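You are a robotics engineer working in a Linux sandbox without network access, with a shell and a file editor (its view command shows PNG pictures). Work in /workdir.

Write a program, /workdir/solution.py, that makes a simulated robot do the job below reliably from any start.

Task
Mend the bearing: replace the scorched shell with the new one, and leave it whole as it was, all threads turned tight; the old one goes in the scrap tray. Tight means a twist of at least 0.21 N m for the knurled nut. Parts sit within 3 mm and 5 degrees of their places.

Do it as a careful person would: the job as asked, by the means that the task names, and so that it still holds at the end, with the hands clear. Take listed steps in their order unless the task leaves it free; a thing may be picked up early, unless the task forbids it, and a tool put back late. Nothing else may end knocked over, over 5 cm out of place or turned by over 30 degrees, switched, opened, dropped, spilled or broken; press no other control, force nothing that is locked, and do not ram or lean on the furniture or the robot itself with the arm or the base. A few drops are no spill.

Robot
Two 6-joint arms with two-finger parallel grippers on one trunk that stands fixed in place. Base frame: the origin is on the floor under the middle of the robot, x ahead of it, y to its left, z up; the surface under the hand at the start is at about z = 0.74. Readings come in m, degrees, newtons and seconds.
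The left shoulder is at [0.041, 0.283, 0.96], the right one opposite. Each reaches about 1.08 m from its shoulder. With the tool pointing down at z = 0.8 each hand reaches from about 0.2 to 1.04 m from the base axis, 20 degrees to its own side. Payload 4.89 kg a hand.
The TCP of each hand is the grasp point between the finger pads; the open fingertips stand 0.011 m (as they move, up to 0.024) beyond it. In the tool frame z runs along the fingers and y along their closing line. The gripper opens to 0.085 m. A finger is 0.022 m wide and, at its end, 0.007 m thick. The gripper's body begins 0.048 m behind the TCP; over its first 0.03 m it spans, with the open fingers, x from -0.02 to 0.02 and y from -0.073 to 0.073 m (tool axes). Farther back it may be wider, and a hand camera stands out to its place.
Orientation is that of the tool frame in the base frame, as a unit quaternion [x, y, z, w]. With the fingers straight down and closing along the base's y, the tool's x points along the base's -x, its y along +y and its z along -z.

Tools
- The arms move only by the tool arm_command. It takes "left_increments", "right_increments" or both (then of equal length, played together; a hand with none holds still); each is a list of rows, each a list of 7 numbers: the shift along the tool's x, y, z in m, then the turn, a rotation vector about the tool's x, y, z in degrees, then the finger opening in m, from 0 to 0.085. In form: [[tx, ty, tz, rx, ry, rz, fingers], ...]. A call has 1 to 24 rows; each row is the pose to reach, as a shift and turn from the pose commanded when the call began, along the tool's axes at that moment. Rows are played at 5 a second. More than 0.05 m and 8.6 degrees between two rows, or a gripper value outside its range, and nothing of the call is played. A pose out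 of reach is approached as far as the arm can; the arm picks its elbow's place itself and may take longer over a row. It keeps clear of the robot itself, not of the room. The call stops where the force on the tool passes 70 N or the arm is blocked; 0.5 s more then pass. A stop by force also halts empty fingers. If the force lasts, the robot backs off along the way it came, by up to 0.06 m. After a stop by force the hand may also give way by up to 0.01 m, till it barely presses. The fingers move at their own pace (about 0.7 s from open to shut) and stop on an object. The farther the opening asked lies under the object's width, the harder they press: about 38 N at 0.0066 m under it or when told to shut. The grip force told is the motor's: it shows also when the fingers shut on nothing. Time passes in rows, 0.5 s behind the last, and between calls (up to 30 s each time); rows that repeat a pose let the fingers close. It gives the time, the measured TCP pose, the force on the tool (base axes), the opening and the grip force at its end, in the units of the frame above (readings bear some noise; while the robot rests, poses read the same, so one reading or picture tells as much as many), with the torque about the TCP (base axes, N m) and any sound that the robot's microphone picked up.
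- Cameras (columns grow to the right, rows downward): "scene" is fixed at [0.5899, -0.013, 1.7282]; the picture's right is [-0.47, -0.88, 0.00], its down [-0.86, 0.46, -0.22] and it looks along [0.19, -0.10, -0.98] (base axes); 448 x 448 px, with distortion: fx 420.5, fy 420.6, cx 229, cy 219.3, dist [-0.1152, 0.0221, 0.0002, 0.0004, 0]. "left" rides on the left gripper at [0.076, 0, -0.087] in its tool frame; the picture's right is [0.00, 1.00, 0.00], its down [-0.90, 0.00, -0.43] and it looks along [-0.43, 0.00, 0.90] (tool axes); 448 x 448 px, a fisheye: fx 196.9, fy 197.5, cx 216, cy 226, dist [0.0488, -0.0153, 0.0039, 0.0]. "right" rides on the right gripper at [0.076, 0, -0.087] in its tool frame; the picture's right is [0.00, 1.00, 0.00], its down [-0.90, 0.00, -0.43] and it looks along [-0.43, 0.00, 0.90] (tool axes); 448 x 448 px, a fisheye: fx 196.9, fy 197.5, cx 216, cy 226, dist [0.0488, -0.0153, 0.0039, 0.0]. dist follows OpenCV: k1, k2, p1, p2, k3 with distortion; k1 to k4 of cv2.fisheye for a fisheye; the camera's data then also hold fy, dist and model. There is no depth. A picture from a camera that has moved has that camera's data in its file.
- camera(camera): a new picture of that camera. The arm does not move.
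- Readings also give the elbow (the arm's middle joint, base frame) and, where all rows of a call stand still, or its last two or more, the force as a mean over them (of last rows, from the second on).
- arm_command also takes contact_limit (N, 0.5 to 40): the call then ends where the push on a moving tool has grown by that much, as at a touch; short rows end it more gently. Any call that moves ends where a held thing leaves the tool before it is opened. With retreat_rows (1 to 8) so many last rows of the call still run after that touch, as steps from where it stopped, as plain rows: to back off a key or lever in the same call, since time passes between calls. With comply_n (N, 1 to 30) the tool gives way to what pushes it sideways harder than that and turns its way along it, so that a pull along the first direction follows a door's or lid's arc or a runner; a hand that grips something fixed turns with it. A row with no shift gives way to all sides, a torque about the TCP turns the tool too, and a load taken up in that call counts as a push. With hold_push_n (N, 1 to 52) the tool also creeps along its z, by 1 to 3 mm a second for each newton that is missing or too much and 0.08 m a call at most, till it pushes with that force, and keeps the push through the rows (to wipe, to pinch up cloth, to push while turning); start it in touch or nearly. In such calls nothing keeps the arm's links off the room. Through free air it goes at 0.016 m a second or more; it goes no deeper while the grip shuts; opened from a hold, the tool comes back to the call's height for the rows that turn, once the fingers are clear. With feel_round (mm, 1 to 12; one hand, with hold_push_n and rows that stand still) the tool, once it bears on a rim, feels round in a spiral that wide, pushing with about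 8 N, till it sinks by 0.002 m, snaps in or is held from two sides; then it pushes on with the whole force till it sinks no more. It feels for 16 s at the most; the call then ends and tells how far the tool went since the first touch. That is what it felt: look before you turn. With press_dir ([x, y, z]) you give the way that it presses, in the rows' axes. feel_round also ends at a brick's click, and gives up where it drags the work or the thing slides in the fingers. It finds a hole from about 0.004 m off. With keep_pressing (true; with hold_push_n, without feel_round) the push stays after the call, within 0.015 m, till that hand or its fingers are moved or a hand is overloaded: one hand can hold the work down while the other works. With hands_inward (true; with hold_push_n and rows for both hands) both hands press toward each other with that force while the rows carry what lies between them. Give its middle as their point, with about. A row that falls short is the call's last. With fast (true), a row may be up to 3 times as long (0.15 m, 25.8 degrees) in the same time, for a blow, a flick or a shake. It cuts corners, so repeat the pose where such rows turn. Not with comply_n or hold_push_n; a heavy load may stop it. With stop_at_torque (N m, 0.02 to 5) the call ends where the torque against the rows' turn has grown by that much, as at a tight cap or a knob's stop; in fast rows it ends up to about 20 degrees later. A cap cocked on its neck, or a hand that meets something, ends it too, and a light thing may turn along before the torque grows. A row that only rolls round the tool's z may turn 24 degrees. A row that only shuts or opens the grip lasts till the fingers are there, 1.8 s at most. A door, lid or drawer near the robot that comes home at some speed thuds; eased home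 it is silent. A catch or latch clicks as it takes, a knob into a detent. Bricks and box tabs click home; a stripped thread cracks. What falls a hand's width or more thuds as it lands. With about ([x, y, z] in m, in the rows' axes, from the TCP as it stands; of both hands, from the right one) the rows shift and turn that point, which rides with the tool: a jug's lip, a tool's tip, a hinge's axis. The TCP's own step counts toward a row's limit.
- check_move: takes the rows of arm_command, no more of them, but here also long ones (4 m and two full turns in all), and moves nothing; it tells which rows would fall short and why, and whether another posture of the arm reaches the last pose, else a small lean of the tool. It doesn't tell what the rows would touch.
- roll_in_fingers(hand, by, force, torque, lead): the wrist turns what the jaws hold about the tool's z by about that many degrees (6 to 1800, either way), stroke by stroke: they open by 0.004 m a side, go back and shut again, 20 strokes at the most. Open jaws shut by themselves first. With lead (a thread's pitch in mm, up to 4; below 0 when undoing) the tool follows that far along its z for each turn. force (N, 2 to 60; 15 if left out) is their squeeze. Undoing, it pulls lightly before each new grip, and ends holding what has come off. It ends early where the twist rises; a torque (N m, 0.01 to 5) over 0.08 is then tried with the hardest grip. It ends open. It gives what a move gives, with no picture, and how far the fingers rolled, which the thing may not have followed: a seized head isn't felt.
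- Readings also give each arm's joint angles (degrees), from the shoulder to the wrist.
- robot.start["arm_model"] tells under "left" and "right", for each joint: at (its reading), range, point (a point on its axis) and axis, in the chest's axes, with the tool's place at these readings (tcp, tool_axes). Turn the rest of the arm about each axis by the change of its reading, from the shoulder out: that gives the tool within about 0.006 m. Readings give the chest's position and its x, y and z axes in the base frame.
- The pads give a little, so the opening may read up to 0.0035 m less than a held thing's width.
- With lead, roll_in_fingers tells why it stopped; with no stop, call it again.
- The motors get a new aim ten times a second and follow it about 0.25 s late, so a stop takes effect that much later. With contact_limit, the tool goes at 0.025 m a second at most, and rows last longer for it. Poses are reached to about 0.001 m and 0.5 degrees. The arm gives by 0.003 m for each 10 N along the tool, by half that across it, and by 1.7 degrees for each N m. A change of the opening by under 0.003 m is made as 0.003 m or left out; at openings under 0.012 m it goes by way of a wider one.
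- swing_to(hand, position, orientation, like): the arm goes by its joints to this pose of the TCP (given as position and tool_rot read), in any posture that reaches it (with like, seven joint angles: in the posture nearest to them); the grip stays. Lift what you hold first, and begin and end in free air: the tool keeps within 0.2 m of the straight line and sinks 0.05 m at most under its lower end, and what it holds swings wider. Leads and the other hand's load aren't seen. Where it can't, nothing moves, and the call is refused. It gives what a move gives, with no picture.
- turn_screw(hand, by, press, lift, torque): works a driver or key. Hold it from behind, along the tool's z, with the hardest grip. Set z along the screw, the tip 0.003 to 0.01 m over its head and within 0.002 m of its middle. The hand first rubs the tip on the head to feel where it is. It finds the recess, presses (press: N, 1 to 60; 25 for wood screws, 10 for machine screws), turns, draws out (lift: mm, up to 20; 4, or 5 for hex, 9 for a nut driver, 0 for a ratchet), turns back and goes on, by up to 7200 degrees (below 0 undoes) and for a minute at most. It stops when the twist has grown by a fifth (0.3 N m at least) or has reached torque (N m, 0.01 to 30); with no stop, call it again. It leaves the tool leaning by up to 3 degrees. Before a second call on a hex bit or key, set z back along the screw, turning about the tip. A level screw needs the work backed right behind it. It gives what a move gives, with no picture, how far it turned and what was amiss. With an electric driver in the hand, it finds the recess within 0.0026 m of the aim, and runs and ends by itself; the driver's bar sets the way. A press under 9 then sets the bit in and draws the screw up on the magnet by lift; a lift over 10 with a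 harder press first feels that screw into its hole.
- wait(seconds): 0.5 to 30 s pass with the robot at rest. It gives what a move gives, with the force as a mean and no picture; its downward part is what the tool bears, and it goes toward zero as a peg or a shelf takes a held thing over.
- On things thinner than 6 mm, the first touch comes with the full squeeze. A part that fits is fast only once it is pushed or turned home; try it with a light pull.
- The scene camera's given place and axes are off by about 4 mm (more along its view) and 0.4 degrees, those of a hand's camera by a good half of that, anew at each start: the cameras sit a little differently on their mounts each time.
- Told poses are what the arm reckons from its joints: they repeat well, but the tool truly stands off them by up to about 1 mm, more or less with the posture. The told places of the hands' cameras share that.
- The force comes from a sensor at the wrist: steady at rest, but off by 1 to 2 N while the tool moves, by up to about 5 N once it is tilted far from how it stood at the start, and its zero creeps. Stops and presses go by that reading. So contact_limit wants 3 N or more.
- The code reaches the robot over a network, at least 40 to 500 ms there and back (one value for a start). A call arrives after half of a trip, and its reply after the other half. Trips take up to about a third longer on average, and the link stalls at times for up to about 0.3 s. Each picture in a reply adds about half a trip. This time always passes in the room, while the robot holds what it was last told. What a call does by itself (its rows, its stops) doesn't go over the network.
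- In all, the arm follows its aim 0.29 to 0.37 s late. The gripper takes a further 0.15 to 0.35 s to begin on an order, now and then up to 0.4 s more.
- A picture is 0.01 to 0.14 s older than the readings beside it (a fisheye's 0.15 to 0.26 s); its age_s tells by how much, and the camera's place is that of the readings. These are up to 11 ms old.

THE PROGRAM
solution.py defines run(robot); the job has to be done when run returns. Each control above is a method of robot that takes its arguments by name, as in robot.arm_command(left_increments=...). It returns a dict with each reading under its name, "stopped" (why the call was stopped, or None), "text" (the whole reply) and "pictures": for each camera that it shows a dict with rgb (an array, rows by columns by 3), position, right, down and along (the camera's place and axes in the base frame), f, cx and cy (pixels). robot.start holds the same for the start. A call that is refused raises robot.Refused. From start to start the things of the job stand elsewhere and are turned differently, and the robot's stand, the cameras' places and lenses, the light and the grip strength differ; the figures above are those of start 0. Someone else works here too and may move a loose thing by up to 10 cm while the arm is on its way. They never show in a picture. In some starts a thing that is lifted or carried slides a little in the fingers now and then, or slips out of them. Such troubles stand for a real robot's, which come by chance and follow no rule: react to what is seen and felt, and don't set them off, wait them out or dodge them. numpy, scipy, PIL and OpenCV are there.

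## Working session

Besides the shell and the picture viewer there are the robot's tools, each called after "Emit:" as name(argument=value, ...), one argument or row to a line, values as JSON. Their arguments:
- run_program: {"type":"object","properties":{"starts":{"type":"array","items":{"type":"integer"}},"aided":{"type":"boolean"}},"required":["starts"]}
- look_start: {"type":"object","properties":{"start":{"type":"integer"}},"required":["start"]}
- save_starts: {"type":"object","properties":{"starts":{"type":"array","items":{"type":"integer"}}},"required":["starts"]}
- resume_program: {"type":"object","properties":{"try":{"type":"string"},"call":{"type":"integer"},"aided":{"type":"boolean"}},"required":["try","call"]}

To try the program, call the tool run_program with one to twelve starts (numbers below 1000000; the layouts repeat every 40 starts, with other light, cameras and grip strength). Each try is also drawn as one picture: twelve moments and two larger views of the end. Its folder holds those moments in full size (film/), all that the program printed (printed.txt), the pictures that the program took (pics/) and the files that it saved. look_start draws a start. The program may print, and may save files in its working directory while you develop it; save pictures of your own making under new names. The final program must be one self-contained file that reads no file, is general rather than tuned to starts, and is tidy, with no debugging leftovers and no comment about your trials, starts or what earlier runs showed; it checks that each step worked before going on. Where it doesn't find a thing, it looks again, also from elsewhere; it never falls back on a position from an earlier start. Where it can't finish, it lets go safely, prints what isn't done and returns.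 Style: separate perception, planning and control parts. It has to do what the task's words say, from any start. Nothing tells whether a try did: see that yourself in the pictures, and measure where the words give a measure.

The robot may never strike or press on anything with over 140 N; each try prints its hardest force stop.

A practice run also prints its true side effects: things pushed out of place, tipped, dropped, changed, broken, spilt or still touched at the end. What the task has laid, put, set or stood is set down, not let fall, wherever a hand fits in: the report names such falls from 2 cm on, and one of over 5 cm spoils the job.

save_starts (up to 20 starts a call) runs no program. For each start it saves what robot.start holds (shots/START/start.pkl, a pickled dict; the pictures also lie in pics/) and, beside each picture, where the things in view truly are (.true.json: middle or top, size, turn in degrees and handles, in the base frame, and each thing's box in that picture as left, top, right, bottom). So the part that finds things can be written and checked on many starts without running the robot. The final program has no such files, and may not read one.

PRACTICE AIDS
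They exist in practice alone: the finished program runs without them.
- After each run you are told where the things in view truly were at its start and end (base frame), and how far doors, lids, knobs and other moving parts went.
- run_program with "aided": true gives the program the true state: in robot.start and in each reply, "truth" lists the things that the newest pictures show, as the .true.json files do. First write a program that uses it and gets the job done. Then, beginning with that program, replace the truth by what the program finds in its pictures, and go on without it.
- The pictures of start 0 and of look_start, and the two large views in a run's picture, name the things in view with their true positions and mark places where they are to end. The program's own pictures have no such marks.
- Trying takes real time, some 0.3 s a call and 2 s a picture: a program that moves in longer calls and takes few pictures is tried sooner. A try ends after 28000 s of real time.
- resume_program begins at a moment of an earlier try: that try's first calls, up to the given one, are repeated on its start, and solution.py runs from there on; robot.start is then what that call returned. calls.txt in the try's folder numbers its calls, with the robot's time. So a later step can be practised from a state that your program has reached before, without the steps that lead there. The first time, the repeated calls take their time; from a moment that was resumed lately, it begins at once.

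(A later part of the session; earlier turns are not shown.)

View /workdir/view/a.png

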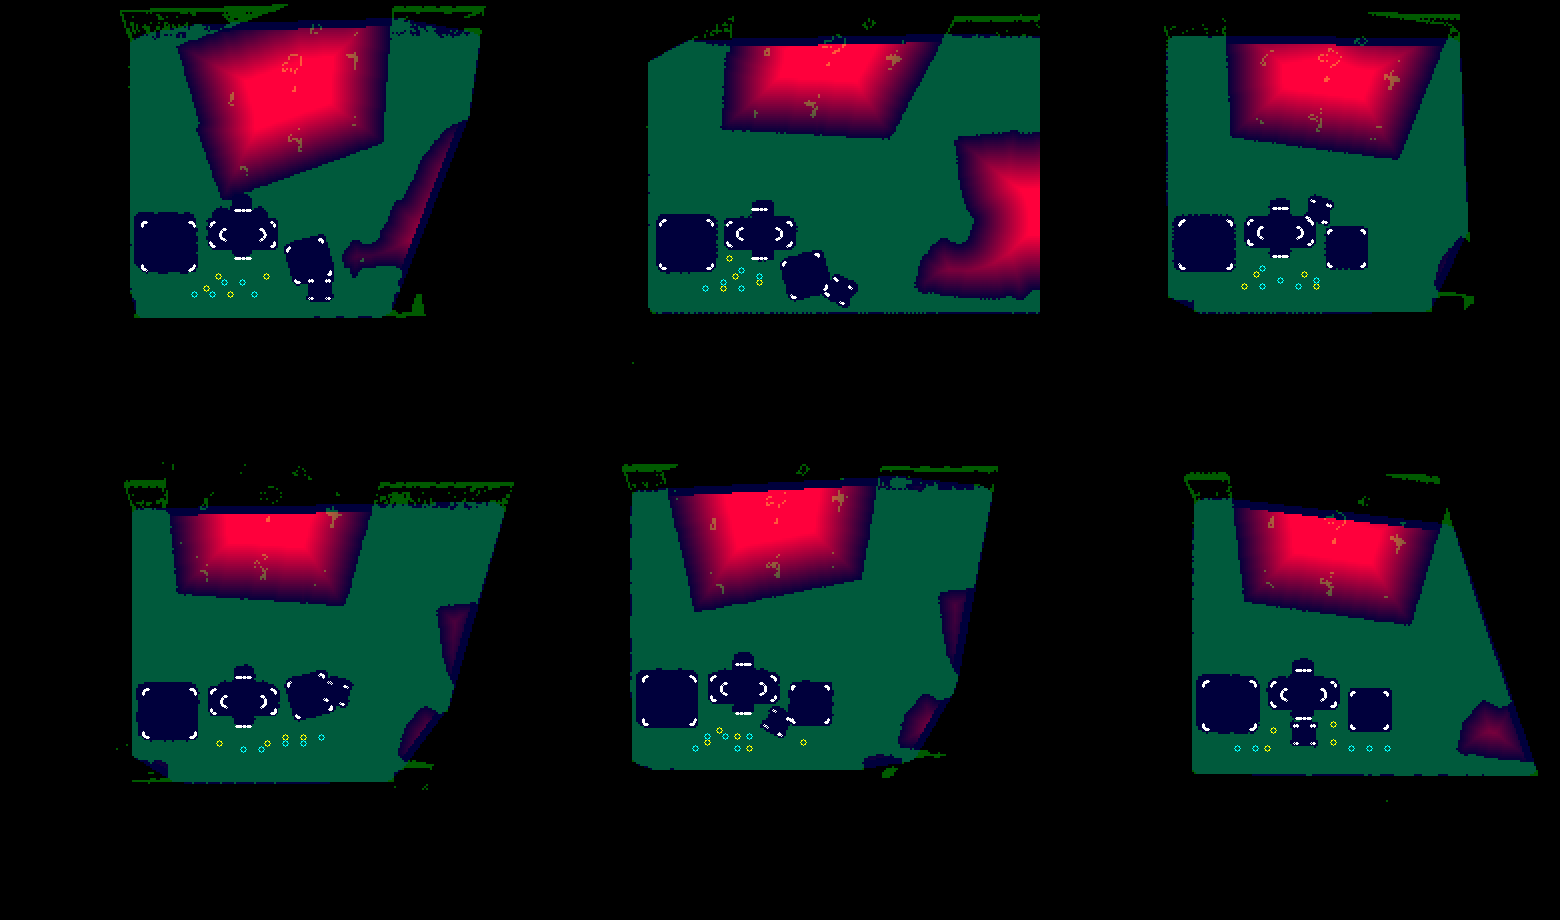

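Emit:
run_program(
  starts=[2,3,7,28,30,6,25,8,21,38,12,24],
  aided=true,
)

```text
start 2: the program ran to its end; ended at 696 s after 372 calls; force stops 0; side effects: none; picture: runs/011_start2/film.png
truly, at the start (base frame, m): new shell middle [0.565, -0.052, 0.754], turned -92.0 degrees; bearing cap middle [0.61, 0.01, 0.808], turned 0.0 degrees; knurled nut middle [0.568, 0.01, 0.824], turned 0.0 degrees; knurled nut middle [0.652, 0.01, 0.824], turned 0.0 degrees; scorched shell middle [0.61, 0.01, 0.8], turned 0.0 degrees; scrap tray top [0.425, -0.02, 0.744], turned 0.0 degrees; leaflet middle [0.617, 0.235, 0.873], turned 14.0 degrees
truly, at the end (base frame, m): new shell middle [0.61, 0.01, 0.8], turned 0.0 degrees; bearing cap middle [0.61, 0.009, 0.808], turned 0.0 degrees; knurled nut middle [0.568, 0.01, 0.824], turned 45.0 degrees; knurled nut middle [0.652, 0.01, 0.824], turned 113.0 degrees; scorched shell middle [0.424, -0.019, 0.758], turned 0.0 degrees; scrap tray top [0.425, -0.02, 0.744], turned 0.0 degrees; leaflet middle [0.617, 0.235, 0.873], turned 14.0 degrees
.8 9.9 843.8] h-18.6 l0.2 j6 44 F[-2.0, -1.5, 1.4] Mz-0.18 w27.1 g20 {'stop_at': 0.1} stopped in row 11 (right hand): the torque grew by the amount asked; the commanded pose is now the m 
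    #348 662.0 r n1 [652.1 9.9 843.8] h-15.7 l0.3 j6 41 F[-0.7, -0.8, 0.4] Mz-0.01 w36.7 g0   
    #350 664.5 r n1 [652.1 9.8 843.9] h-15.9 l0.3 j6 41 F[-0.8, -1.1, 0.9] Mz-0.05 w27.1 g46   
    #351 665.8 r n3 [652.0 9.9 843.8] h-17.9 l0.3 j6 43 F[-0.7, -1.2, 0.7] Mz0.15 w27.1 g47   
    #352 667.2 r n3 [651.9 9.9 843.8] h-20.3 l0.3 j6 46 F[-0.1, -0.7, 0.7] Mz0.29 w27.1 g47   
    #353 668.6 r n3 [651.9 9.9 843.8] h-22.7 l0.3 j6 48 F[-1.2, -1.0, 1.3] Mz0.37 w27.1 g46   
    #354 669.9 r n1 [651.9 10.0 843.8] h-23.3 l0.3 j6 49 F[-0.8, -0.3, 0.0] Mz0.01 w36.0 g0   
  tighten 0.39 (0.0s)
  run down 6.08 turns (0.1s)
    #355 671.3 r n3 [652.2 10.2 888.8] h-23.3 l0.2 j6 49 F[-0.2, -0.7, 0.1] Mz-0.01 w36.0 g0   
Done: screw the second nut on tight.
    #356 673.1 r n4 [567.3 7.6 888.4] h2.1 l0.2 j6 26 F[-0.2, 0.0, 0.3] Mz0.00 w41.3 g0   
    #357 675.9 r n10 [567.6 8.6 843.3] h1.6 l0.2 j6 27 F[0.0, -0.7, 0.8] Mz0.01 w41.3 g0 {'contact': 5.0}  
    #358 677.3 r n1 [567.6 8.5 843.3] h1.6 l0.2 j6 27 F[-0.1, -0.5, 0.6] Mz0.01 w36.0 g0   
    #360 680.0 r n1 [567.6 9.3 843.4] h1.6 l0.4 j6 27 F[0.7, 3.8, 0.7] Mz-0.01 w27.1 g47   
    #361 681.3 r n3 [567.6 9.4 843.4] h-0.3 l0.3 j6 29 F[-1.1, 2.4, 0.9] Mz0.32 w27.1 g47   
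    #362 682.7 r n3 [567.7 9.4 843.4] h-2.6 l0.4 j6 31 F[-0.5, 2.7, 0.4] Mz0.46 w27.1 g47   
    #363 684.0 r n1 [567.2 8.2 843.4] h-3.7 l0.4 j6 32 F[-0.5, -0.7, 0.4] Mz-0.01 w36.4 g0   
  tighten 0.45 (0.0s)
    #364 685.4 r n3 [567.5 8.6 888.0] h-3.7 l0.4 j6 32 F[-0.4, -0.4, 0.3] Mz-0.02 w36.4 g0   
Done: check that the first nut is still tight.
    #365 686.9 r n3 [464.7 -20.5 877.3] h0.9 l0.1 j6 30 F[-0.3, -0.1, 0.7] Mz-0.02 w36.4 g0   
    #366 688.5 r n1 [464.4 -19.9 870.9] h0.9 l0.2 j6 30 F[-0.5, -0.6, 0.5] Mz0.00 w85.2 g0   
  view 23 (#368) right
  sighting scorched shell 0.79 [424.2 -17.7 744.4] h0.1 l0.0 mid [424.2 -17.7 758.7] ['[0.424, -0.019, 0.758] y0 t0'] (0.2s)
    #369 691.1 r n1 [465.2 -21.2 870.9] h0.9 l0.2 j6 30 F[-0.5, -0.6, 0.4] Mz0.01 w85.2 g0   
  view 24 (#371) right
  sighting scrap tray 0.65 [424.9 -19.1 740.4] h0.1 l0.0 mid [424.9 -19.1 756.4] ['[0.425, -0.02, 0.756] y0 t0'] (0.2s)
Done: check that the scorched shell is still in the tray.
    #372 695.7 r n11 [555.3 -381.8 1100.0] h0.9 l0.3 j6 -12 F[-0.6, -0.3, 0.1] Mz-0.02 w85.2 g0

start 3: the program ran to its end; ended at 647 s after 337 calls; force stops 0; side effects: none; picture: runs/011_start3/film.png
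truly, at the start (base frame, m): new shell middle [0.859, 0.015, 0.761], turned -58.0 degrees; bearing cap middle [0.81, 0.09, 0.808], turned -90.0 degrees; knurled nut middle [0.81, 0.132, 0.824], turned -90.0 degrees; knurled nut middle [0.81, 0.048, 0.824], turned -90.0 degrees; scorched shell middle [0.81, 0.09, 0.8], turned -90.0 degrees; scrap tray top [0.78, 0.275, 0.744], turned -90.0 degrees; parts board middle [0.77, -0.075, 0.747], turned -90.0 degrees; scrap tray middle [0.78, 0.275, 0.756], turned -90.0 degrees
truly, at the end (base frame, m): new shell middle [0.811, 0.09, 0.8], turned 90.0 degrees; bearing cap middle [0.81, 0.09, 0.808], turned -90.0 degrees; knurled nut middle [0.81, 0.132, 0.824], turned -1.0 degrees; knurled nut middle [0.81, 0.048, 0.824], turned 38.0 degrees; scorched shell middle [0.781, 0.275, 0.758], turned -90.0 degrees; scrap tray top [0.78, 0.275, 0.744], turned -90.0 degrees; scrap tray middle [0.78, 0.275, 0.756], turned -90.0 degrees
843.7] h-38.2 l0.2 j6 -27 F[4.8, -2.3, -0.6] Mz0.23 w27.2 g38   
    #313 613.0 l n3 [811.0 131.4 843.7] h-40.5 l0.2 j6 -29 F[4.4, -2.1, 0.9] Mz0.24 w26.8 g38   
    #314 614.3 l n3 [810.9 131.4 843.7] h-43.1 l0.1 j6 -32 F[3.2, -2.4, -0.4] Mz0.27 w27.2 g38   
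    #315 615.7 l n3 [810.8 131.5 843.7] h-45.6 l0.2 j6 -34 F[3.6, -2.3, 0.2] Mz0.33 w27.2 g38   
    #316 617.0 l n3 [810.7 131.5 843.7] h-48.2 l0.3 j6 -37 F[5.2, -2.1, 0.6] Mz0.39 w27.2 g38   
    #317 618.8 l n1 [810.7 131.5 843.7] h-48.2 l0.3 j6 -37 F[0.0, 0.3, 0.5] Mz0.03 w36.4 g0   
  tighten 0.36 (0.0s)
  run down 6.03 turns (0.1s)
    #318 620.1 l n3 [810.5 132.5 888.7] h-48.7 l0.3 j6 -37 F[0.1, 0.3, 0.0] Mz0.01 w36.4 g0   
Done: screw the second nut on tight.
    #319 621.8 l n3 [811.3 47.7 887.9] h-59.2 l0.5 j6 -42 F[0.6, 0.5, 0.6] Mz0.01 w41.2 g0   
    #320 624.3 l n9 [810.7 47.0 843.1] h-59.2 l0.4 j6 -42 F[0.2, 0.1, 0.4] Mz0.04 w41.2 g0 {'contact': 5.0}  
    #321 625.5 l n1 [810.7 47.1 843.0] h-59.7 l0.4 j6 -42 F[0.4, -0.1, 0.4] Mz0.05 w36.4 g0   
    #323 628.1 l n1 [810.5 47.0 843.1] h-59.8 l0.4 j6 -42 F[-1.8, -1.0, 1.3] Mz-0.03 w27.5 g38   
    #324 629.4 l n3 [810.5 47.0 843.1] h-61.8 l0.4 j6 -44 F[1.5, 0.0, 0.9] Mz0.16 w27.2 g38   
    #325 630.8 l n3 [810.4 47.0 843.1] h-64.2 l0.2 j6 -47 F[0.1, 0.4, 0.6] Mz0.29 w27.2 g38   
    #326 632.1 l n3 [810.4 47.0 843.1] h-66.4 l0.2 j6 -49 F[0.6, 0.1, 0.2] Mz0.38 w27.2 g37   
    #327 633.4 l n3 [810.3 47.0 843.1] h-68.8 l0.3 j6 -52 F[-0.2, 0.2, 0.6] Mz0.50 w27.2 g38   
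    #328 634.8 l n1 [810.3 47.0 843.1] h-69.4 l0.3 j6 -52 F[0.1, 0.2, 0.1] Mz0.03 w36.4 g0   
  tighten 0.45 (0.0s)
    #329 636.3 l n4 [811.4 47.1 888.5] h-69.4 l0.3 j6 -52 F[0.3, 0.5, 0.0] Mz0.03 w36.4 g0   
Done: check that the first nut is still tight.
    #330 638.1 l n5 [801.2 239.6 877.5] h-59.6 l0.1 j6 -56 F[0.4, -0.1, 0.4] Mz0.00 w36.4 g0   
    #331 639.7 l n1 [801.1 239.1 869.9] h-59.6 l0.3 j6 -56 F[0.6, 0.1, 0.0] Mz0.03 w85.1 g0   
  view 21 (#333) left
  sighting scorched shell 0.91 [781.8 273.4 744.5] h89.9 l0.0 mid [781.8 273.4 758.8] ['[0.781, 0.275, 0.758] y-90 t0'] (0.5s)
    #334 642.6 l n1 [801.1 239.1 870.0] h-59.6 l0.3 j6 -56 F[0.4, 0.0, 0.2] Mz0.04 w85.1 g0   
  view 22 (#336) left
  sighting scrap tray 0.67 [781.5 273.6 740.5] h89.9 l0.0 mid [781.5 273.6 756.5] ['[0.78, 0.275, 0.756] y-90 t0'] (0.2s)
Done: check that the scorched shell is still in the tray.
    #337 647.1 l n10 [548.9 378.8 1100.6] h0.5 l0.2 j6 -11 F[0.2, -0.5, 0.1] Mz0.03 w85.1 g0

start 7: the program ran to its end; ended at 664 s after 346 calls; force stops 0; side effects: none; picture: runs/011_start7/film.png
truly, at the start (base frame, m): new shell middle [0.87, -0.085, 0.76], turned -35.0 degrees; bearing cap middle [0.81, -0.01, 0.808], turned -90.0 degrees; knurled nut middle [0.81, 0.032, 0.824], turned -90.0 degrees; knurled nut middle [0.81, -0.052, 0.824], turned -90.0 degrees; scorched shell middle [0.81, -0.01, 0.8], turned -90.0 degrees; scrap tray top [0.78, 0.175, 0.744], turned -90.0 degrees; parts board middle [0.77, -0.175, 0.747], turned -90.0 degrees; scrap tray middle [0.78, 0.175, 0.756], turned -90.0 degrees
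truly, at the end (base frame, m): new shell middle [0.811, -0.01, 0.8], turned 90.0 degrees; bearing cap middle [0.81, -0.01, 0.808], turned -90.0 degrees; knurled nut middle [0.81, 0.032, 0.824], turned -25.0 degrees; knurled nut middle [0.81, -0.052, 0.824], turned -40.0 degrees; scorched shell middle [0.78, 0.175, 0.758], turned -90.0 degrees; scrap tray top [0.78, 0.175, 0.744], turned -90.0 degrees
3 [810.3 32.3 843.4] h6.7 l0.3 j6 25 F[0.0, 0.3, -0.6] Mz0.07 w27.2 g45   
    #322 629.2 l n3 [810.3 32.3 843.4] h4.1 l0.3 j6 22 F[0.4, -0.1, -0.2] Mz0.14 w27.2 g45   
    #323 630.5 l n3 [810.3 32.3 843.4] h1.7 l0.3 j6 20 F[0.4, -0.8, -0.3] Mz0.16 w27.2 g45   
    #324 631.9 l n3 [810.3 32.3 843.4] h-0.9 l0.2 j6 17 F[0.6, -1.3, -0.5] Mz0.09 w27.2 g45   
    #325 633.2 l n3 [810.3 32.2 843.3] h-3.2 l0.4 j6 15 F[-0.6, 0.4, 0.3] Mz0.24 w27.2 g45   
    #326 634.5 l n3 [810.3 32.2 843.3] h-5.7 l0.4 j6 12 F[0.8, -0.6, -0.2] Mz0.21 w26.9 g45   
    #327 635.8 l n3 [810.3 32.2 843.3] h-8.1 l0.2 j6 10 F[0.3, 0.7, 0.4] Mz0.31 w27.2 g45   
    #328 637.2 l n3 [810.3 32.2 843.3] h-10.4 l0.2 j6 8 F[-0.5, -0.5, 0.0] Mz0.37 w27.2 g44   
    #329 638.5 l n1 [810.3 32.2 843.4] h-11.1 l0.2 j6 7 F[-0.3, 0.0, -0.4] Mz0.01 w36.4 g0   
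  tighten 0.36 (0.0s)
  run down 6.21 turns (0.1s)
    #330 640.0 l n4 [810.2 32.1 888.3] h-11.1 l0.1 j6 7 F[0.6, 0.0, -1.1] Mz-0.01 w36.4 g0   
Done: screw the second nut on tight.
    #331 641.6 l n3 [811.0 -52.5 888.9] h-29.4 l0.3 j6 -6 F[0.3, 0.6, -0.2] Mz-0.01 w41.1 g0   
    #332 644.3 l n10 [811.4 -52.6 843.5] h-29.9 l0.4 j6 -6 F[0.5, -0.2, 0.1] Mz0.00 w41.1 g0 {'contact': 5.0}  
    #333 645.7 l n1 [811.4 -52.7 843.4] h-29.9 l0.4 j6 -6 F[0.5, -0.1, 0.2] Mz0.01 w36.0 g0   
    #335 648.3 l n1 [811.4 -52.6 843.5] h-29.8 l0.4 j6 -6 F[1.9, 0.9, 0.2] Mz0.13 w27.5 g45   
    #336 649.7 l n3 [811.4 -52.6 843.4] h-31.4 l0.2 j6 -8 F[0.4, 0.8, 0.2] Mz0.42 w27.5 g45   
    #337 651.0 l n1 [811.3 -52.6 843.4] h-32.3 l0.3 j6 -9 F[0.0, -0.3, 0.8] Mz-0.01 w36.4 g0   
  tighten 0.41 (0.0s)
    #338 652.3 l n3 [811.4 -52.7 887.7] h-32.3 l0.3 j6 -9 F[-0.1, 0.2, -0.9] Mz0.00 w36.4 g0   
Done: check that the first nut is still tight.
    #339 654.3 l n6 [815.6 154.7 877.3] h-29.9 l0.2 j6 -20 F[0.3, -0.2, -0.5] Mz0.00 w36.4 g0   
    #340 655.8 l n1 [815.7 154.9 870.2] h-29.9 l0.2 j6 -20 F[0.2, 0.0, 0.4] Mz0.01 w85.3 g0   
  view 21 (#342) left
  sighting scorched shell 0.89 [780.8 174.7 744.3] h90.3 l0.0 mid [780.8 174.7 758.5] ['[0.78, 0.175, 0.758] y-90 t0'] (0.3s)
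    #343 658.5 l n1 [815.6 154.9 870.2] h-29.9 l0.2 j6 -20 F[0.0, 0.0, 0.3] Mz0.00 w85.3 g0   
  view 22 (#345) left
  sighting scrap tray 0.69 [780.4 174.4 740.3] h90.1 l0.0 mid [780.4 174.4 756.3] ['[0.78, 0.175, 0.756] y-90 t0'] (0.2s)
Done: check that the scorched shell is still in the tray.
    #346 664.0 l n11 [550.3 380.0 1100.3] h-0.0 l0.3 j6 -11 F[0.0, -0.3, -0.7] Mz0.00 w85.3 g0

start 28: the program ran to its end; ended at 722 s after 349 calls; force stops 0; side effects: none; picture: runs/011_start28/film.png
truly, at the start (base frame, m): new shell middle [0.634, 0.016, 0.754], turned -12.0 degrees; bearing cap middle [0.58, -0.071, 0.808], turned -45.0 degrees; knurled nut middle [0.55, -0.041, 0.824], turned -45.0 degrees; knurled nut middle [0.61, -0.1, 0.824], turned -45.0 degrees; scorched shell middle [0.58, -0.071, 0.8], turned -45.0 degrees; scrap tray top [0.428, 0.039, 0.744], turned -45.0 degrees; leaflet middle [0.816, 0.189, 0.873], turned -42.0 degrees; parts board middle [0.668, -0.216, 0.747], turned -45.0 degrees; scrap tray middle [0.428, 0.039, 0.756], turned -45.0 degrees
truly, at the end (base frame, m): new shell middle [0.58, -0.071, 0.8], turned -45.0 degrees; bearing cap middle [0.58, -0.071, 0.808], turned -45.0 degrees; knurled nut middle [0.55, -0.041, 0.824], turned 39.0 degrees; knurled nut middle [0.61, -0.1, 0.824], turned 64.0 degrees; scorched shell middle [0.427, 0.041, 0.758], turned -15.0 degrees; scrap tray top [0.428, 0.039, 0.744], turned -45.0 degrees; parts board middle [0.668, -0.216, 0.747], turned -45.0 degrees; leaflet middle [0.816, 0.189, 0.873], turned -42.0 degrees
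100.2 843.7] h15.7 l0.5 j6 2 F[0.0, -0.3, 0.6] Mz0.01 w41.3 g0 {'contact': 5.0}  
    #324 684.0 r n1 [611.1 -100.3 843.8] h15.7 l0.2 j6 2 F[0.4, -0.4, 0.4] Mz0.02 w36.3 g0   
    #326 687.0 r n1 [611.1 -100.0 843.9] h15.9 l0.1 j6 2 F[0.9, 2.0, 0.4] Mz0.10 w27.7 g47   
    #327 688.5 r n3 [611.1 -100.1 843.8] h13.7 l0.1 j6 4 F[0.9, -0.1, 0.4] Mz0.36 w27.7 g47   
    #328 690.0 r n3 [611.1 -100.2 843.8] h11.3 l0.0 j6 7 F[0.2, -1.2, 0.3] Mz0.35 w27.7 g47   
    #329 691.5 r n3 [611.2 -100.3 843.7] h8.7 l0.0 j6 9 F[0.5, -0.7, 0.5] Mz0.35 w28.1 g47   
    #330 693.0 r n3 [611.2 -100.4 843.7] h6.0 l0.0 j6 12 F[0.7, -1.0, 0.6] Mz0.35 w28.1 g46   
    #331 694.5 r n3 [611.2 -100.4 843.6] h3.6 l0.0 j6 14 F[0.5, -0.5, -0.2] Mz0.27 w28.1 g47   
    #332 696.0 r n3 [611.2 -100.5 843.6] h1.0 l0.0 j6 17 F[0.6, -0.2, 0.5] Mz0.23 w28.1 g47   
    #333 697.5 r n3 [611.2 -100.6 843.5] h-1.7 l0.0 j6 20 F[0.1, -0.6, 0.7] Mz0.19 w27.7 g46   
    #334 699.0 r n3 [611.1 -100.7 843.5] h-4.1 l0.1 j6 22 F[0.4, -1.1, 0.4] Mz0.09 w27.7 g47   
    #335 700.5 r n3 [611.3 -100.7 843.2] h-6.8 l0.2 j6 25 F[-0.2, -0.9, 0.6] Mz0.03 w27.3 g47   
    #336 702.0 r n3 [611.3 -100.7 843.2] h-9.2 l0.2 j6 27 F[0.2, -0.7, 0.3] Mz0.20 w27.3 g47   
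    #337 703.5 r n3 [611.3 -100.8 843.2] h-11.3 l0.2 j6 29 F[1.1, 0.1, 0.4] Mz0.33 w27.3 g47   
    #338 705.0 r n3 [611.2 -100.8 843.1] h-13.6 l0.2 j6 31 F[-0.8, -0.9, 1.7] Mz0.44 w27.3 g47   
    #339 706.5 r n1 [611.2 -100.8 843.2] h-14.4 l0.2 j6 32 F[0.2, -0.1, 0.1] Mz0.01 w36.3 g0   
  tighten 0.42 (0.0s)
    #340 708.0 r n3 [610.9 -100.6 888.1] h-14.4 l0.2 j6 32 F[0.3, -0.1, -0.6] Mz0.00 w36.3 g0   
Done: check that the first nut is still tight.
    #341 710.3 r n6 [466.5 39.6 876.6] h0.3 l0.1 j6 36 F[0.4, -0.6, 0.4] Mz0.00 w36.3 g0   
    #342 712.0 r n1 [466.7 40.1 870.4] h0.3 l0.1 j6 36 F[0.1, -0.1, 0.4] Mz0.02 w85.0 g0   
  view 22 (#344) right
  sighting scorched shell 0.85 [427.5 40.9 744.4] h164.7 l0.0 mid [427.5  40.9 758.6] ['[0.427, 0.041, 0.758] y-15 t0'] (0.5s)
    #345 715.5 r n1 [468.5 37.7 870.4] h0.3 l0.1 j6 35 F[0.3, -0.2, 0.4] Mz0.01 w85.0 g0   
  view 23 (#347) right
  sighting scrap tray 0.69 [428.8 38.8 740.4] h134.8 l0.0 mid [428.8  38.8 756.4] ['[0.428, 0.039, 0.756] y-45 t0'] (0.3s)
Done: check that the scorched shell is still in the tray.
    #348 718.7 r n1 [468.6 37.7 877.9] h0.3 l0.1 j6 35 F[0.1, 0.0, -0.2] Mz0.00 w85.0 g0   
    #349 722.2 r n13 [553.1 -380.5 1100.9] h0.5 l0.3 j6 -12 F[0.5, -0.7, 0.1] Mz0.01 w85.0 g0

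start 30: the program ran to its end; ended at 719 s after 345 calls; force stops 0; side effects: none; picture: runs/011_start30/film.png
truly, at the start (base frame, m): new shell middle [0.927, -0.147, 0.762], turned -19.0 degrees; bearing cap middle [0.81, 0.09, 0.808], turned -90.0 degrees; knurled nut middle [0.81, 0.132, 0.824], turned -90.0 degrees; knurled nut middle [0.81, 0.048, 0.824], turned -90.0 degrees; scorched shell middle [0.81, 0.09, 0.8], turned -90.0 degrees; scrap tray top [0.78, 0.275, 0.744], turned -90.0 degrees; scrap tray middle [0.78, 0.275, 0.756], turned -90.0 degrees; parts board middle [0.876, -0.092, 0.747], turned -96.0 degrees
truly, at the end (base frame, m): new shell middle [0.81, 0.09, 0.8], turned -90.0 degrees; bearing cap middle [0.811, 0.09, 0.808], turned -90.0 degrees; knurled nut middle [0.81, 0.132, 0.824], turned 52.0 degrees; knurled nut middle [0.81, 0.048, 0.824], turned -33.0 degrees; scorched shell middle [0.78, 0.275, 0.758], turned -60.0 degrees; scrap tray top [0.78, 0.275, 0.744], turned -90.0 degrees; scrap tray middle [0.78, 0.275, 0.756], turned -90.0 degrees
 grew by the amount asked; the commanded pose is now the mea 
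    #320 677.2 l n1 [809.9 132.5 842.5] h138.3 l0.0 j6 150 F[0.2, 0.3, 0.8] Mz0.02 w36.8 g0   
    #322 680.2 l n1 [809.9 132.5 842.6] h138.3 l0.0 j6 150 F[0.6, 0.3, 1.1] Mz0.01 w27.2 g42   
    #323 681.7 l n3 [809.9 132.5 842.6] h136.1 l0.0 j6 147 F[-0.1, 1.3, 0.9] Mz0.18 w27.2 g42   
    #324 683.2 l n3 [809.9 132.5 842.6] h133.8 l0.0 j6 145 F[1.4, 0.9, 0.1] Mz0.23 w27.2 g42   
    #325 684.7 l n3 [809.9 132.5 842.5] h131.2 l0.0 j6 143 F[0.1, -0.3, 0.6] Mz0.31 w27.2 g41   
    #326 686.2 l n3 [809.9 132.5 842.5] h128.7 l0.0 j6 140 F[0.5, 0.3, 0.4] Mz0.32 w26.8 g42   
    #327 687.7 l n3 [809.9 132.5 842.5] h126.4 l0.1 j6 138 F[1.9, 0.3, 0.2] Mz0.38 w27.2 g42   
    #328 689.2 l n1 [809.9 132.5 842.5] h125.7 l0.0 j6 137 F[0.7, 0.0, 0.4] Mz0.01 w36.4 g0   
  tighten 0.36 (0.0s)
  run down 6.12 turns (0.1s)
    #329 690.9 l n4 [809.7 132.7 887.8] h125.7 l0.0 j6 137 F[0.1, -0.2, 0.1] Mz0.00 w36.4 g0   
Done: screw the second nut on tight.
    #330 692.7 l n3 [811.8 49.4 886.5] h121.3 l0.2 j6 138 F[0.2, 0.1, 0.2] Mz0.01 w41.2 g0   
    #331 695.4 l n9 [811.8 49.3 842.1] h120.8 l0.2 j6 138 F[0.6, -0.2, 0.7] Mz0.03 w41.2 g0 {'contact': 5.0}  
    #332 696.9 l n1 [811.8 49.3 842.2] h120.8 l0.2 j6 138 F[0.8, -0.2, 0.6] Mz0.03 w36.4 g0   
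    #334 699.9 l n1 [810.3 48.3 842.2] h120.7 l0.4 j6 138 F[-5.2, -1.6, 2.2] Mz0.01 w28.0 g42   
    #335 701.4 l n3 [810.3 48.3 842.2] h119.1 l0.4 j6 136 F[-1.9, -2.6, 0.4] Mz0.42 w28.0 g42   
    #336 702.9 l n1 [811.2 49.2 842.4] h118.5 l0.4 j6 136 F[0.3, 0.0, 0.2] Mz0.02 w36.0 g0   
  tighten 0.39 (0.0s)
    #337 704.6 l n4 [811.6 49.4 886.7] h118.5 l0.4 j6 136 F[0.4, 0.3, -0.4] Mz0.00 w36.0 g0   
Done: check that the first nut is still tight.
    #338 707.0 l n7 [743.9 295.1 876.0] h150.5 l0.4 j6 150 F[0.8, 0.3, 0.5] Mz0.02 w36.0 g0   
    #339 708.8 l n1 [744.2 295.1 868.8] h150.3 l0.3 j6 150 F[0.5, -0.2, 0.4] Mz0.02 w85.2 g0   
  view 20 (#341) left
  sighting scorched shell 0.79 [780.1 275.7 743.1] h120.1 l0.0 mid [780.1 275.7 757.4] ['[0.78, 0.275, 0.758] y-60 t0'] (0.3s)
    #342 712.1 l n1 [744.2 295.1 868.8] h150.3 l0.3 j6 150 F[0.5, 0.0, 0.4] Mz0.02 w85.2 g0   
  view 21 (#344) left
  sighting scrap tray 0.75 [779.8 276.0 739.1] h90.1 l0.0 mid [779.8 276.  755.1] ['[0.78, 0.275, 0.756] y-90 t0'] (0.2s)
Done: check that the scorched shell is still in the tray.
    #345 718.8 l n19 [548.0 377.7 1100.0] h0.5 l0.4 j6 -11 F[0.7, -0.2, 0.7] Mz-0.01 w85.2 g0

start 6: the program ran to its end; ended at 415 s after 185 calls; force stops 0; side effects: none; picture: runs/011_start6/film.png
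truly, at the start (base frame, m): new shell middle [0.743, 0.056, 0.754], turned -94.0 degrees; bearing cap middle [0.81, -0.01, 0.808], turned -90.0 degrees; knurled nut middle [0.81, 0.032, 0.824], turned -90.0 degrees; knurled nut middle [0.81, -0.052, 0.824], turned -90.0 degrees; scorched shell middle [0.81, -0.01, 0.8], turned -90.0 degrees; scrap tray top [0.78, 0.175, 0.744], turned -90.0 degrees; parts board middle [0.77, -0.175, 0.747], turned -90.0 degrees; scrap tray middle [0.78, 0.175, 0.756], turned -90.0 degrees
truly, at the end (base frame, m): new shell middle [0.81, -0.01, 0.8], turned -90.0 degrees; bearing cap middle [0.675, -0.175, 0.762], turned -90.0 degrees; knurled nut middle [0.704, -0.009, 0.754], turned 90.0 degrees; knurled nut middle [0.705, -0.07, 0.748], turned 11.0 degrees; scorched shell middle [0.78, 0.175, 0.758], turned -60.0 degrees; scrap tray top [0.78, 0.175, 0.744], turned -90.0 degrees
transfer left new shell None (0.5s)
  transfer right new shell None (0.6s)
  transfer left new shell None (0.5s)
  transfer right new shell None (0.6s)
Trying again: there is no way to take the new shell where it lies.
    #176 383.4 l n1 [809.5 36.7 870.2] h90.0 l0.3 j6 108 F[0.1, 0.3, 0.1] Mz-0.01 w85.3 g0   
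  view 16 (#178) left
  sighting new shell 0.88 [810.0 11.1 770.5] h91.3 l105.2 mid [810.   -2.7 766.8] ['[0.81, -0.01, 0.8] y-90 t0'] (1.5s)
  transfer left new shell None (0.0s)
  transfer left new shell None (0.5s)
  transfer right new shell None (0.6s)
  transfer left new shell None (0.5s)
  transfer right new shell None (0.6s)
  transfer left new shell None (0.6s)
  transfer right new shell None (0.6s)
  transfer left new shell None (0.6s)
  transfer right new shell None (0.6s)
Trying again: there is no way to take the new shell where it lies.
    #179 392.6 l n1 [810.5 37.8 870.1] h90.0 l0.3 j6 108 F[0.0, -0.1, 0.0] Mz-0.02 w85.3 g0   
  view 17 (#181) left
  sighting new shell 0.87 [809.9 11.4 770.8] h89.6 l105.1 mid [809.9  -2.3 767.1] ['[0.81, -0.01, 0.8] y-90 t0'] (1.5s)
  transfer left new shell None (0.0s)
  transfer left new shell None (0.6s)
  transfer right new shell None (0.6s)
  transfer left new shell None (0.6s)
  transfer right new shell None (0.6s)
  transfer left new shell None (0.6s)
  transfer right new shell None (0.6s)
  transfer left new shell None (0.6s)
  transfer right new shell None (0.7s)
Trying again: there is no way to take the new shell where it lies.
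    #182 402.3 l n1 [810.4 37.6 870.3] h90.0 l0.3 j6 108 F[-0.4, 0.1, 0.0] Mz-0.01 w85.3 g0   
  view 18 (#184) left
  sighting new shell 0.88 [809.8 11.4 770.5] h90.4 l104.9 mid [809.8  -2.3 766.8] ['[0.81, -0.01, 0.8] y-90 t0'] (1.8s)
  transfer left new shell None (0.0s)
  transfer left new shell None (0.7s)
  transfer right new shell None (0.6s)
  transfer left new shell None (0.6s)
  transfer right new shell None (0.6s)
  transfer left new shell None (0.7s)
  transfer right new shell None (0.6s)
  transfer left new shell None (0.6s)
  transfer right new shell None (0.6s)
Trying again: there is no way to take the new shell where it lies.
Giving up: it failed too often. Not done: seat the new shell; put the cap on; screw the first nut on tight; screw the second nut on tight; check that the first nut is still tight; check that the scorched shell is still in the tray.
    #185 414.7 l n13 [550.1 380.3 1098.9] h-0.1 l0.4 j6 -12 F[-0.2, -0.5, -0.4] Mz-0.01 w85.3 g0

start 25: the program ran to its end; ended at 466 s after 224 calls; force stops 0; side effects: none; picture: runs/011_start25/film.png
truly, at the start (base frame, m): new shell middle [0.669, -0.149, 0.761], turned 180.0 degrees; bearing cap middle [0.81, 0.04, 0.808], turned -90.0 degrees; knurled nut middle [0.81, 0.082, 0.824], turned -90.0 degrees; knurled nut middle [0.81, -0.002, 0.824], turned -90.0 degrees; scorched shell middle [0.81, 0.04, 0.8], turned -90.0 degrees; scrap tray top [0.78, 0.225, 0.744], turned -90.0 degrees; parts board middle [0.74, -0.124, 0.747], turned -71.0 degrees; scrap tray middle [0.78, 0.225, 0.756], turned -90.0 degrees
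truly, at the end (base frame, m): new shell middle [0.81, 0.04, 0.8], turned -90.0 degrees; bearing cap middle [0.915, 0.206, 0.762], turned -90.0 degrees; knurled nut middle [0.705, 0.101, 0.748], turned 59.0 degrees; knurled nut middle [0.704, -0.02, 0.748], turned 9.0 degrees; scorched shell middle [0.78, 0.226, 0.758], turned -90.0 degrees; scrap tray top [0.78, 0.225, 0.744], turned -90.0 degrees; scrap tray middle [0.78, 0.225, 0.756], turned -90.0 degrees
 new shell None (0.6s)
  transfer right new shell None (0.5s)
  transfer left new shell None (0.6s)
  transfer right new shell None (0.5s)
Trying again: there is no way to take the new shell where it lies.
    #204 430.9 l n1 [809.2 -6.4 869.0] h-90.0 l0.2 j6 -69 F[1.4, 0.2, -0.3] Mz0.01 w85.3 g0   
  view 20 (#206) left
  sighting new shell 0.84 [809.0 41.3 786.5] h89.7 l0.7 mid [809.1  41.4 800.7] ['[0.81, 0.04, 0.8] y-90 t0'] (1.5s)
    #207 435.3 l n2 [809.5 42.1 873.0] h-90.6 l0.7 j6 -73 F[0.2, 0.1, -0.7] Mz0.01 w58.3 g0   
    #208 438.0 l n9 [809.3 42.2 827.9] h-90.1 l0.7 j6 -73 F[1.0, 0.0, -0.6] Mz0.02 w58.3 g0 {'contact': 5.0}  
    #209 440.3 l n1 [809.4 42.2 828.1] h-90.1 l0.7 j6 -73 F[0.9, 0.0, -0.6] Mz0.01 w44.4 g42   
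    #210 442.4 l n6 [809.0 41.6 878.1] h-90.1 l0.7 j6 -73 F[0.7, 0.4, -2.6] Mz0.03 w44.4 g42   
    #211 443.5 l n1 [809.4 41.7 887.4] h-90.1 l0.7 j6 -73 F[0.9, 0.4, -2.9] Mz0.00 w44.4 g43   
    #212 444.5 l n1 [809.4 41.5 887.2] h-90.2 l0.3 j6 -72 F[1.2, 0.3, -2.6] Mz0.02 w44.4 g42   
    #213 445.6 l n1 [809.1 41.5 858.5] h-90.2 l0.3 j6 -72 F[1.0, 0.2, -2.8] Mz0.02 w44.4 g42   
    #214 446.7 l n1 [809.0 41.9 854.9] h-90.2 l0.3 j6 -72 F[0.9, 0.2, -2.0] Mz0.01 w44.4 g42   
  view 21 (#216) left
  held 0.78 change in tool axes [-0.8 -0.3  0.7  0.1 -0.1 -0.1]
  housing moved [ 0.11 -0.09  0.34  0.   -0.    0.05] load [808.5  41.1 827.1] ['[0.809, 0.04, 0.827] y-90 t1'] (0.2s)
    #217 449.5 l n1 [809.0 41.9 855.0] h-90.2 l0.3 j6 -72 F[1.0, 0.3, -1.8] Mz0.01 w44.4 g42   
    #218 453.7 l n16 [809.5 41.8 828.4] h-90.1 l0.3 j6 -73 F[1.5, 0.9, -0.5] Mz0.03 w44.4 g42 {'contact': 6.0} stopped in row 16 (left hand): CONTACT; the commanded  
    #219 455.1 l n1 [809.5 41.7 828.4] h-90.2 l0.4 j6 -72 F[1.3, 0.1, -0.5] Mz0.03 w58.3 g0   
    #220 456.6 l n3 [809.5 41.9 873.4] h-90.2 l0.4 j6 -72 F[0.9, 0.0, -0.4] Mz0.01 w58.3 g0   
    #221 458.0 l n2 [808.7 1.0 869.3] h-90.2 l0.1 j6 -70 F[0.9, 0.3, -0.6] Mz0.01 w85.3 g0   
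  view 22 (#223) left
  sighting new shell 0.80 [809.0 17.7 770.3] h-87.9 l106.6 mid [808.9  31.4 766.3] ['[0.81, 0.04, 0.8] y-90 t0'] (2.1s)
Trying again: the new shell does not show on its seat.
Giving up: it failed too often. Not done: seat the new shell; put the cap on; screw the first nut on tight; screw the second nut on tight; check that the first nut is still tight; check that the scorched shell is still in the tray.
    #224 465.5 l n13 [549.2 379.9 1099.2] h-0.1 l0.2 j6 -11 F[0.7, 0.3, -0.6] Mz0.00 w85.3 g0

start 8: the program ran to its end; ended at 641 s after 334 calls; force stops 0; side effects: none; picture: runs/011_start8/film.png
truly, at the start (base frame, m): new shell middle [0.706, -0.116, 0.762], turned 7.0 degrees; bearing cap middle [0.81, -0.01, 0.808], turned -90.0 degrees; knurled nut middle [0.81, 0.032, 0.824], turned -90.0 degrees; knurled nut middle [0.81, -0.052, 0.824], turned -90.0 degrees; scorched shell middle [0.81, -0.01, 0.8], turned -90.0 degrees; scrap tray top [0.78, 0.175, 0.744], turned -90.0 degrees; parts board middle [0.694, -0.18, 0.747], turned -83.0 degrees; scrap tray middle [0.78, 0.175, 0.756], turned -90.0 degrees
truly, at the end (base frame, m): new shell middle [0.81, -0.01, 0.8], turned 90.0 degrees; bearing cap middle [0.81, -0.01, 0.808], turned -90.0 degrees; knurled nut middle [0.81, 0.032, 0.824], turned 5.0 degrees; knurled nut middle [0.81, -0.052, 0.824], turned 12.0 degrees; scorched shell middle [0.781, 0.175, 0.758], turned -90.0 degrees; scrap tray top [0.78, 0.175, 0.744], turned -90.0 degrees; parts board middle [0.694, -0.181, 0.747], turned -83.0 degrees
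1 F[0.6, 0.0, -0.3] Mz0.01 w36.7 g0   
    #310 603.1 l n1 [810.2 32.4 842.5] h-59.7 l0.1 j6 -42 F[0.7, 0.1, -0.3] Mz0.03 w27.4 g36   
    #311 604.5 l n3 [810.2 32.4 842.4] h-61.8 l0.1 j6 -44 F[0.6, -0.1, -0.8] Mz0.23 w27.4 g36   
    #312 606.8 l n3 [810.3 32.4 842.4] h-64.5 l0.0 j6 -46 F[-1.3, -0.7, -0.5] Mz0.13 w26.6 g35   
    #313 608.1 l n3 [810.3 32.4 842.4] h-66.4 l0.2 j6 -48 F[0.3, 0.1, -2.2] Mz0.29 w26.6 g36   
    #314 609.5 l n3 [810.3 32.4 842.3] h-68.9 l0.1 j6 -51 F[-0.3, -0.1, -2.4] Mz0.32 w26.6 g36   
    #315 610.8 l n3 [810.4 32.3 842.3] h-71.5 l0.1 j6 -53 F[0.1, -0.1, -2.6] Mz0.37 w27.4 g36   
    #316 613.1 l n1 [809.8 33.0 842.9] h-72.0 l0.1 j6 -54 F[0.2, -0.3, -0.5] Mz0.02 w36.4 g0   
  tighten 0.36 (0.0s)
  run down 6.09 turns (0.1s)
    #317 614.5 l n3 [809.6 33.2 888.3] h-72.0 l0.1 j6 -54 F[0.6, 0.1, -1.0] Mz-0.01 w36.4 g0   
Done: screw the second nut on tight.
    #318 617.1 l n3 [817.7 -51.1 887.8] h-85.7 l0.1 j6 -62 F[0.4, 0.6, -0.8] Mz0.02 w41.0 g0   
    #319 620.0 l n10 [810.9 -51.2 843.3] h-90.0 l0.4 j6 -67 F[0.4, 0.3, -0.5] Mz0.02 w41.0 g0 {'contact': 5.0}  
    #320 621.3 l n1 [810.8 -51.3 843.4] h-90.0 l0.4 j6 -67 F[0.7, 0.1, -0.2] Mz0.01 w36.4 g0   
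    #322 623.8 l n1 [810.2 -51.3 843.9] h-90.0 l0.4 j6 -67 F[-2.3, 0.3, -0.1] Mz-0.04 w27.4 g36   
    #323 625.1 l n3 [810.2 -51.7 843.9] h-91.9 l0.3 j6 -69 F[-2.7, 0.1, 0.4] Mz0.28 w26.6 g37   
    #324 626.5 l n3 [810.3 -51.4 843.9] h-94.3 l0.5 j6 -71 F[-4.5, -0.4, 0.7] Mz0.38 w27.4 g35   
    #325 628.6 l n1 [810.3 -51.4 843.9] h-94.5 l0.5 j6 -71 F[0.5, 0.0, -0.3] Mz0.01 w36.4 g0   
  tighten 0.37 (0.0s)
    #326 630.2 l n4 [810.8 -50.8 889.0] h-94.9 l0.5 j6 -72 F[0.2, -0.4, -1.2] Mz0.00 w36.4 g0   
Done: check that the first nut is still tight.
    #327 632.2 l n5 [782.2 135.5 877.1] h-90.3 l0.2 j6 -79 F[1.1, -0.2, -1.2] Mz-0.01 w36.4 g0   
    #328 633.8 l n1 [782.2 135.1 870.3] h-89.9 l0.1 j6 -78 F[0.2, 0.3, -0.2] Mz0.01 w85.0 g0   
  view 19 (#330) left
  sighting scorched shell 0.86 [782.1 175.2 744.1] h89.7 l0.0 mid [782.1 175.2 758.3] ['[0.781, 0.175, 0.758] y-90 t0'] (0.2s)
    #331 636.4 l n1 [781.4 135.3 870.4] h-89.9 l0.2 j6 -78 F[0.4, 0.2, -0.1] Mz0.02 w85.0 g0   
  view 20 (#333) left
  sighting scrap tray 0.68 [781.3 175.4 740.1] h89.9 l0.0 mid [781.3 175.4 756.1] ['[0.78, 0.175, 0.756] y-90 t0'] (0.2s)
Done: check that the scorched shell is still in the tray.
    #334 641.0 l n12 [550.1 381.1 1099.9] h0.1 l0.3 j6 -11 F[0.3, -0.3, -0.9] Mz0.02 w85.0 g0

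start 21: the program ran to its end; ended at 591 s after 319 calls; force stops 0; side effects: none; picture: runs/011_start21/film.png
truly, at the start (base frame, m): new shell middle [0.657, -0.096, 0.762], turned -77.0 degrees; bearing cap middle [0.81, -0.01, 0.808], turned -90.0 degrees; knurled nut middle [0.81, 0.032, 0.824], turned -90.0 degrees; knurled nut middle [0.81, -0.052, 0.824], turned -90.0 degrees; scorched shell middle [0.81, -0.01, 0.8], turned -90.0 degrees; scrap tray top [0.78, 0.175, 0.744], turned -90.0 degrees; scrap tray middle [0.78, 0.175, 0.756], turned -90.0 degrees; parts board middle [0.699, -0.057, 0.747], turned -127.0 degrees
truly, at the end (base frame, m): new shell middle [0.811, -0.01, 0.8], turned -90.0 degrees; bearing cap middle [0.81, -0.01, 0.808], turned -90.0 degrees; knurled nut middle [0.81, 0.032, 0.824], turned 4.0 degrees; knurled nut middle [0.81, -0.052, 0.824], turned 33.0 degrees; scorched shell middle [0.781, 0.175, 0.758], turned -90.0 degrees; scrap tray top [0.78, 0.175, 0.744], turned -90.0 degrees
.2 l0.1 j6 -50 F[0.9, 0.5, 0.6] Mz0.32 w27.3 g45   
    #295 558.3 l n3 [810.2 31.3 844.8] h-70.7 l0.1 j6 -52 F[1.4, 0.2, 0.7] Mz0.34 w27.3 g45   
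    #296 559.5 l n3 [810.2 31.3 844.8] h-73.0 l0.1 j6 -55 F[0.6, 0.0, 1.0] Mz0.39 w27.3 g45   
    #297 560.7 l n1 [810.2 31.2 844.8] h-73.5 l0.2 j6 -55 F[1.1, 0.1, 0.5] Mz0.01 w36.3 g0   
  tighten 0.38 (0.0s)
  run down 6.08 turns (0.1s)
    #298 562.0 l n3 [810.5 31.6 889.3] h-73.5 l0.2 j6 -55 F[0.2, 0.7, -0.1] Mz0.00 w36.3 g0   
Done: screw the second nut on tight.
    #299 563.5 l n3 [810.2 -52.2 889.7] h-90.2 l0.4 j6 -67 F[1.1, 0.7, -0.1] Mz0.00 w41.2 g0   
    #300 566.2 l n10 [811.3 -51.6 844.4] h-90.1 l0.5 j6 -67 F[1.0, 0.2, 0.5] Mz0.01 w41.2 g0 {'contact': 5.0}  
    #301 567.4 l n1 [811.4 -51.6 844.4] h-90.1 l0.5 j6 -67 F[1.0, 0.2, 0.6] Mz0.01 w36.3 g0   
    #303 569.9 l n1 [809.8 -51.7 844.6] h-90.2 l0.3 j6 -67 F[-1.1, 0.3, 0.4] Mz0.00 w27.9 g45   
    #304 571.1 l n3 [809.9 -52.2 844.6] h-92.3 l0.1 j6 -69 F[-2.6, -0.1, 0.7] Mz0.18 w27.6 g45   
    #305 572.4 l n3 [810.2 -52.4 844.5] h-94.8 l0.1 j6 -71 F[-2.3, 0.3, 0.6] Mz0.10 w27.6 g45   
    #306 573.6 l n3 [810.2 -52.2 844.4] h-97.4 l0.3 j6 -74 F[-2.8, 0.2, 0.8] Mz0.05 w27.3 g45   
    #307 574.9 l n3 [810.2 -52.1 844.4] h-99.7 l0.3 j6 -76 F[-2.8, 0.1, 0.2] Mz0.17 w27.3 g45   
    #308 576.1 l n3 [810.2 -51.9 844.4] h-101.9 l0.3 j6 -78 F[-2.9, 0.4, 1.1] Mz0.33 w27.3 g45   
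    #309 577.3 l n3 [810.0 -51.7 844.3] h-104.3 l0.1 j6 -81 F[-1.7, -0.5, 0.3] Mz0.43 w27.3 g44   
    #310 579.0 l n1 [810.0 -51.7 844.3] h-104.4 l0.2 j6 -81 F[1.0, 0.3, 0.3] Mz0.01 w36.3 g0   
  tighten 0.42 (0.0s)
    #311 580.6 l n4 [810.2 -52.0 890.1] h-105.0 l0.2 j6 -81 F[1.1, 0.6, 0.2] Mz-0.01 w36.3 g0   
Done: check that the first nut is still tight.
    #312 582.3 l n5 [782.4 136.3 878.8] h-90.0 l0.2 j6 -78 F[1.2, 0.4, -0.1] Mz0.00 w36.3 g0   
    #313 583.8 l n1 [782.0 135.7 871.0] h-90.0 l0.1 j6 -78 F[1.3, 0.5, 0.4] Mz0.00 w84.9 g0   
  view 19 (#315) left
  sighting scorched shell 0.77 [782.0 175.6 745.2] h89.7 l0.0 mid [782.  175.6 759.5] ['[0.781, 0.175, 0.758] y-90 t0'] (0.3s)
    #316 586.2 l n1 [781.9 137.6 871.1] h-90.0 l0.1 j6 -78 F[1.5, 0.0, 0.7] Mz0.00 w84.9 g0   
  view 20 (#318) left
  sighting scrap tray 0.61 [781.0 174.9 741.2] h89.9 l0.0 mid [781.  174.9 757.2] ['[0.78, 0.175, 0.756] y-90 t0'] (0.2s)
Done: check that the scorched shell is still in the tray.
    #319 590.7 l n12 [549.6 380.2 1099.1] h-0.1 l0.6 j6 -12 F[1.0, 0.6, 0.4] Mz0.00 w84.9 g0

start 38: the program ran to its end; ended at 821 s after 394 calls; force stops 0; side effects: none; picture: runs/011_start38/film.png
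truly, at the start (base frame, m): new shell middle [0.829, -0.191, 0.762], turned 171.0 degrees; bearing cap middle [0.81, 0.04, 0.808], turned -90.0 degrees; knurled nut middle [0.81, 0.082, 0.824], turned -90.0 degrees; knurled nut middle [0.81, -0.002, 0.824], turned -90.0 degrees; scorched shell middle [0.81, 0.04, 0.8], turned -90.0 degrees; scrap tray top [0.78, 0.225, 0.744], turned -90.0 degrees; scrap tray middle [0.78, 0.225, 0.756], turned -90.0 degrees
truly, at the end (base frame, m): new shell middle [0.811, 0.04, 0.8], turned 90.0 degrees; bearing cap middle [0.81, 0.04, 0.808], turned -90.0 degrees; knurled nut middle [0.81, 0.082, 0.824], turned 9.0 degrees; knurled nut middle [0.81, -0.002, 0.824], turned 19.0 degrees; scorched shell middle [0.781, 0.224, 0.758], turned -91.0 degrees; scrap tray top [0.78, 0.225, 0.744], turned -90.0 degrees; scrap tray middle [0.78, 0.225, 0.756], turned -90.0 degrees
[-0.7, 0.1, 0.6] Mz-0.20 w27.2 g22 {'stop_at': 0.1} stopped in row 3 (left hand): the torque grew by the amount asked; the commanded pose is now the mea 
    #370 781.1 l n1 [810.1 81.6 843.2] h122.2 l0.1 j6 137 F[-0.6, 0.6, -0.5] Mz-0.03 w36.8 g0   
    #372 784.0 l n1 [810.2 81.6 843.3] h122.2 l0.1 j6 137 F[-1.0, -0.5, 0.4] Mz-0.03 w27.2 g48   
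    #373 785.5 l n3 [810.1 81.6 843.3] h119.9 l0.1 j6 135 F[-0.2, 0.4, 0.1] Mz0.23 w27.2 g48   
    #374 787.2 l n3 [810.1 81.6 843.2] h117.7 l0.2 j6 133 F[-1.1, 1.1, -0.2] Mz0.23 w26.9 g47   
    #375 788.7 l n3 [810.1 81.6 843.2] h115.3 l0.3 j6 130 F[-0.7, 0.4, 0.3] Mz0.30 w27.2 g48   
    #376 790.2 l n3 [810.1 81.6 843.2] h113.0 l0.2 j6 128 F[-0.4, 0.6, -0.3] Mz0.33 w27.2 g47   
    #377 791.7 l n1 [810.1 81.6 843.2] h112.4 l0.2 j6 127 F[-0.7, 0.6, 0.0] Mz-0.01 w36.0 g0   
  tighten 0.36 (0.0s)
  run down 6.19 turns (0.2s)
    #378 793.4 l n4 [810.2 81.9 888.7] h112.4 l0.1 j6 127 F[-0.4, 0.3, -0.5] Mz-0.01 w36.0 g0   
Done: screw the second nut on tight.
    #379 795.4 l n3 [814.0 -1.2 887.7] h92.5 l0.2 j6 113 F[-0.7, 1.1, -0.1] Mz0.01 w41.3 g0   
    #380 798.1 l n9 [813.1 -1.0 842.9] h91.6 l0.4 j6 112 F[-0.2, 0.3, 0.7] Mz0.00 w41.3 g0 {'contact': 5.0}  
    #381 799.4 l n1 [813.0 -1.1 842.5] h91.6 l0.4 j6 112 F[-0.2, 0.6, 0.8] Mz0.00 w36.0 g0   
    #383 802.1 l n1 [809.8 -1.4 842.3] h91.6 l0.3 j6 112 F[-9.2, 1.5, 1.9] Mz0.08 w27.2 g48   
    #384 803.6 l n3 [809.9 -1.5 842.2] h89.8 l0.4 j6 110 F[-9.5, 0.5, 1.4] Mz0.48 w27.2 g48   
    #385 805.7 l n1 [809.8 -1.5 842.1] h89.8 l0.4 j6 110 F[0.1, 0.8, 0.2] Mz-0.01 w36.5 g0   
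  tighten 0.48 (0.0s)
    #386 807.4 l n4 [813.0 -1.3 887.9] h89.4 l0.4 j6 110 F[-0.1, 0.7, -0.7] Mz-0.01 w36.5 g0   
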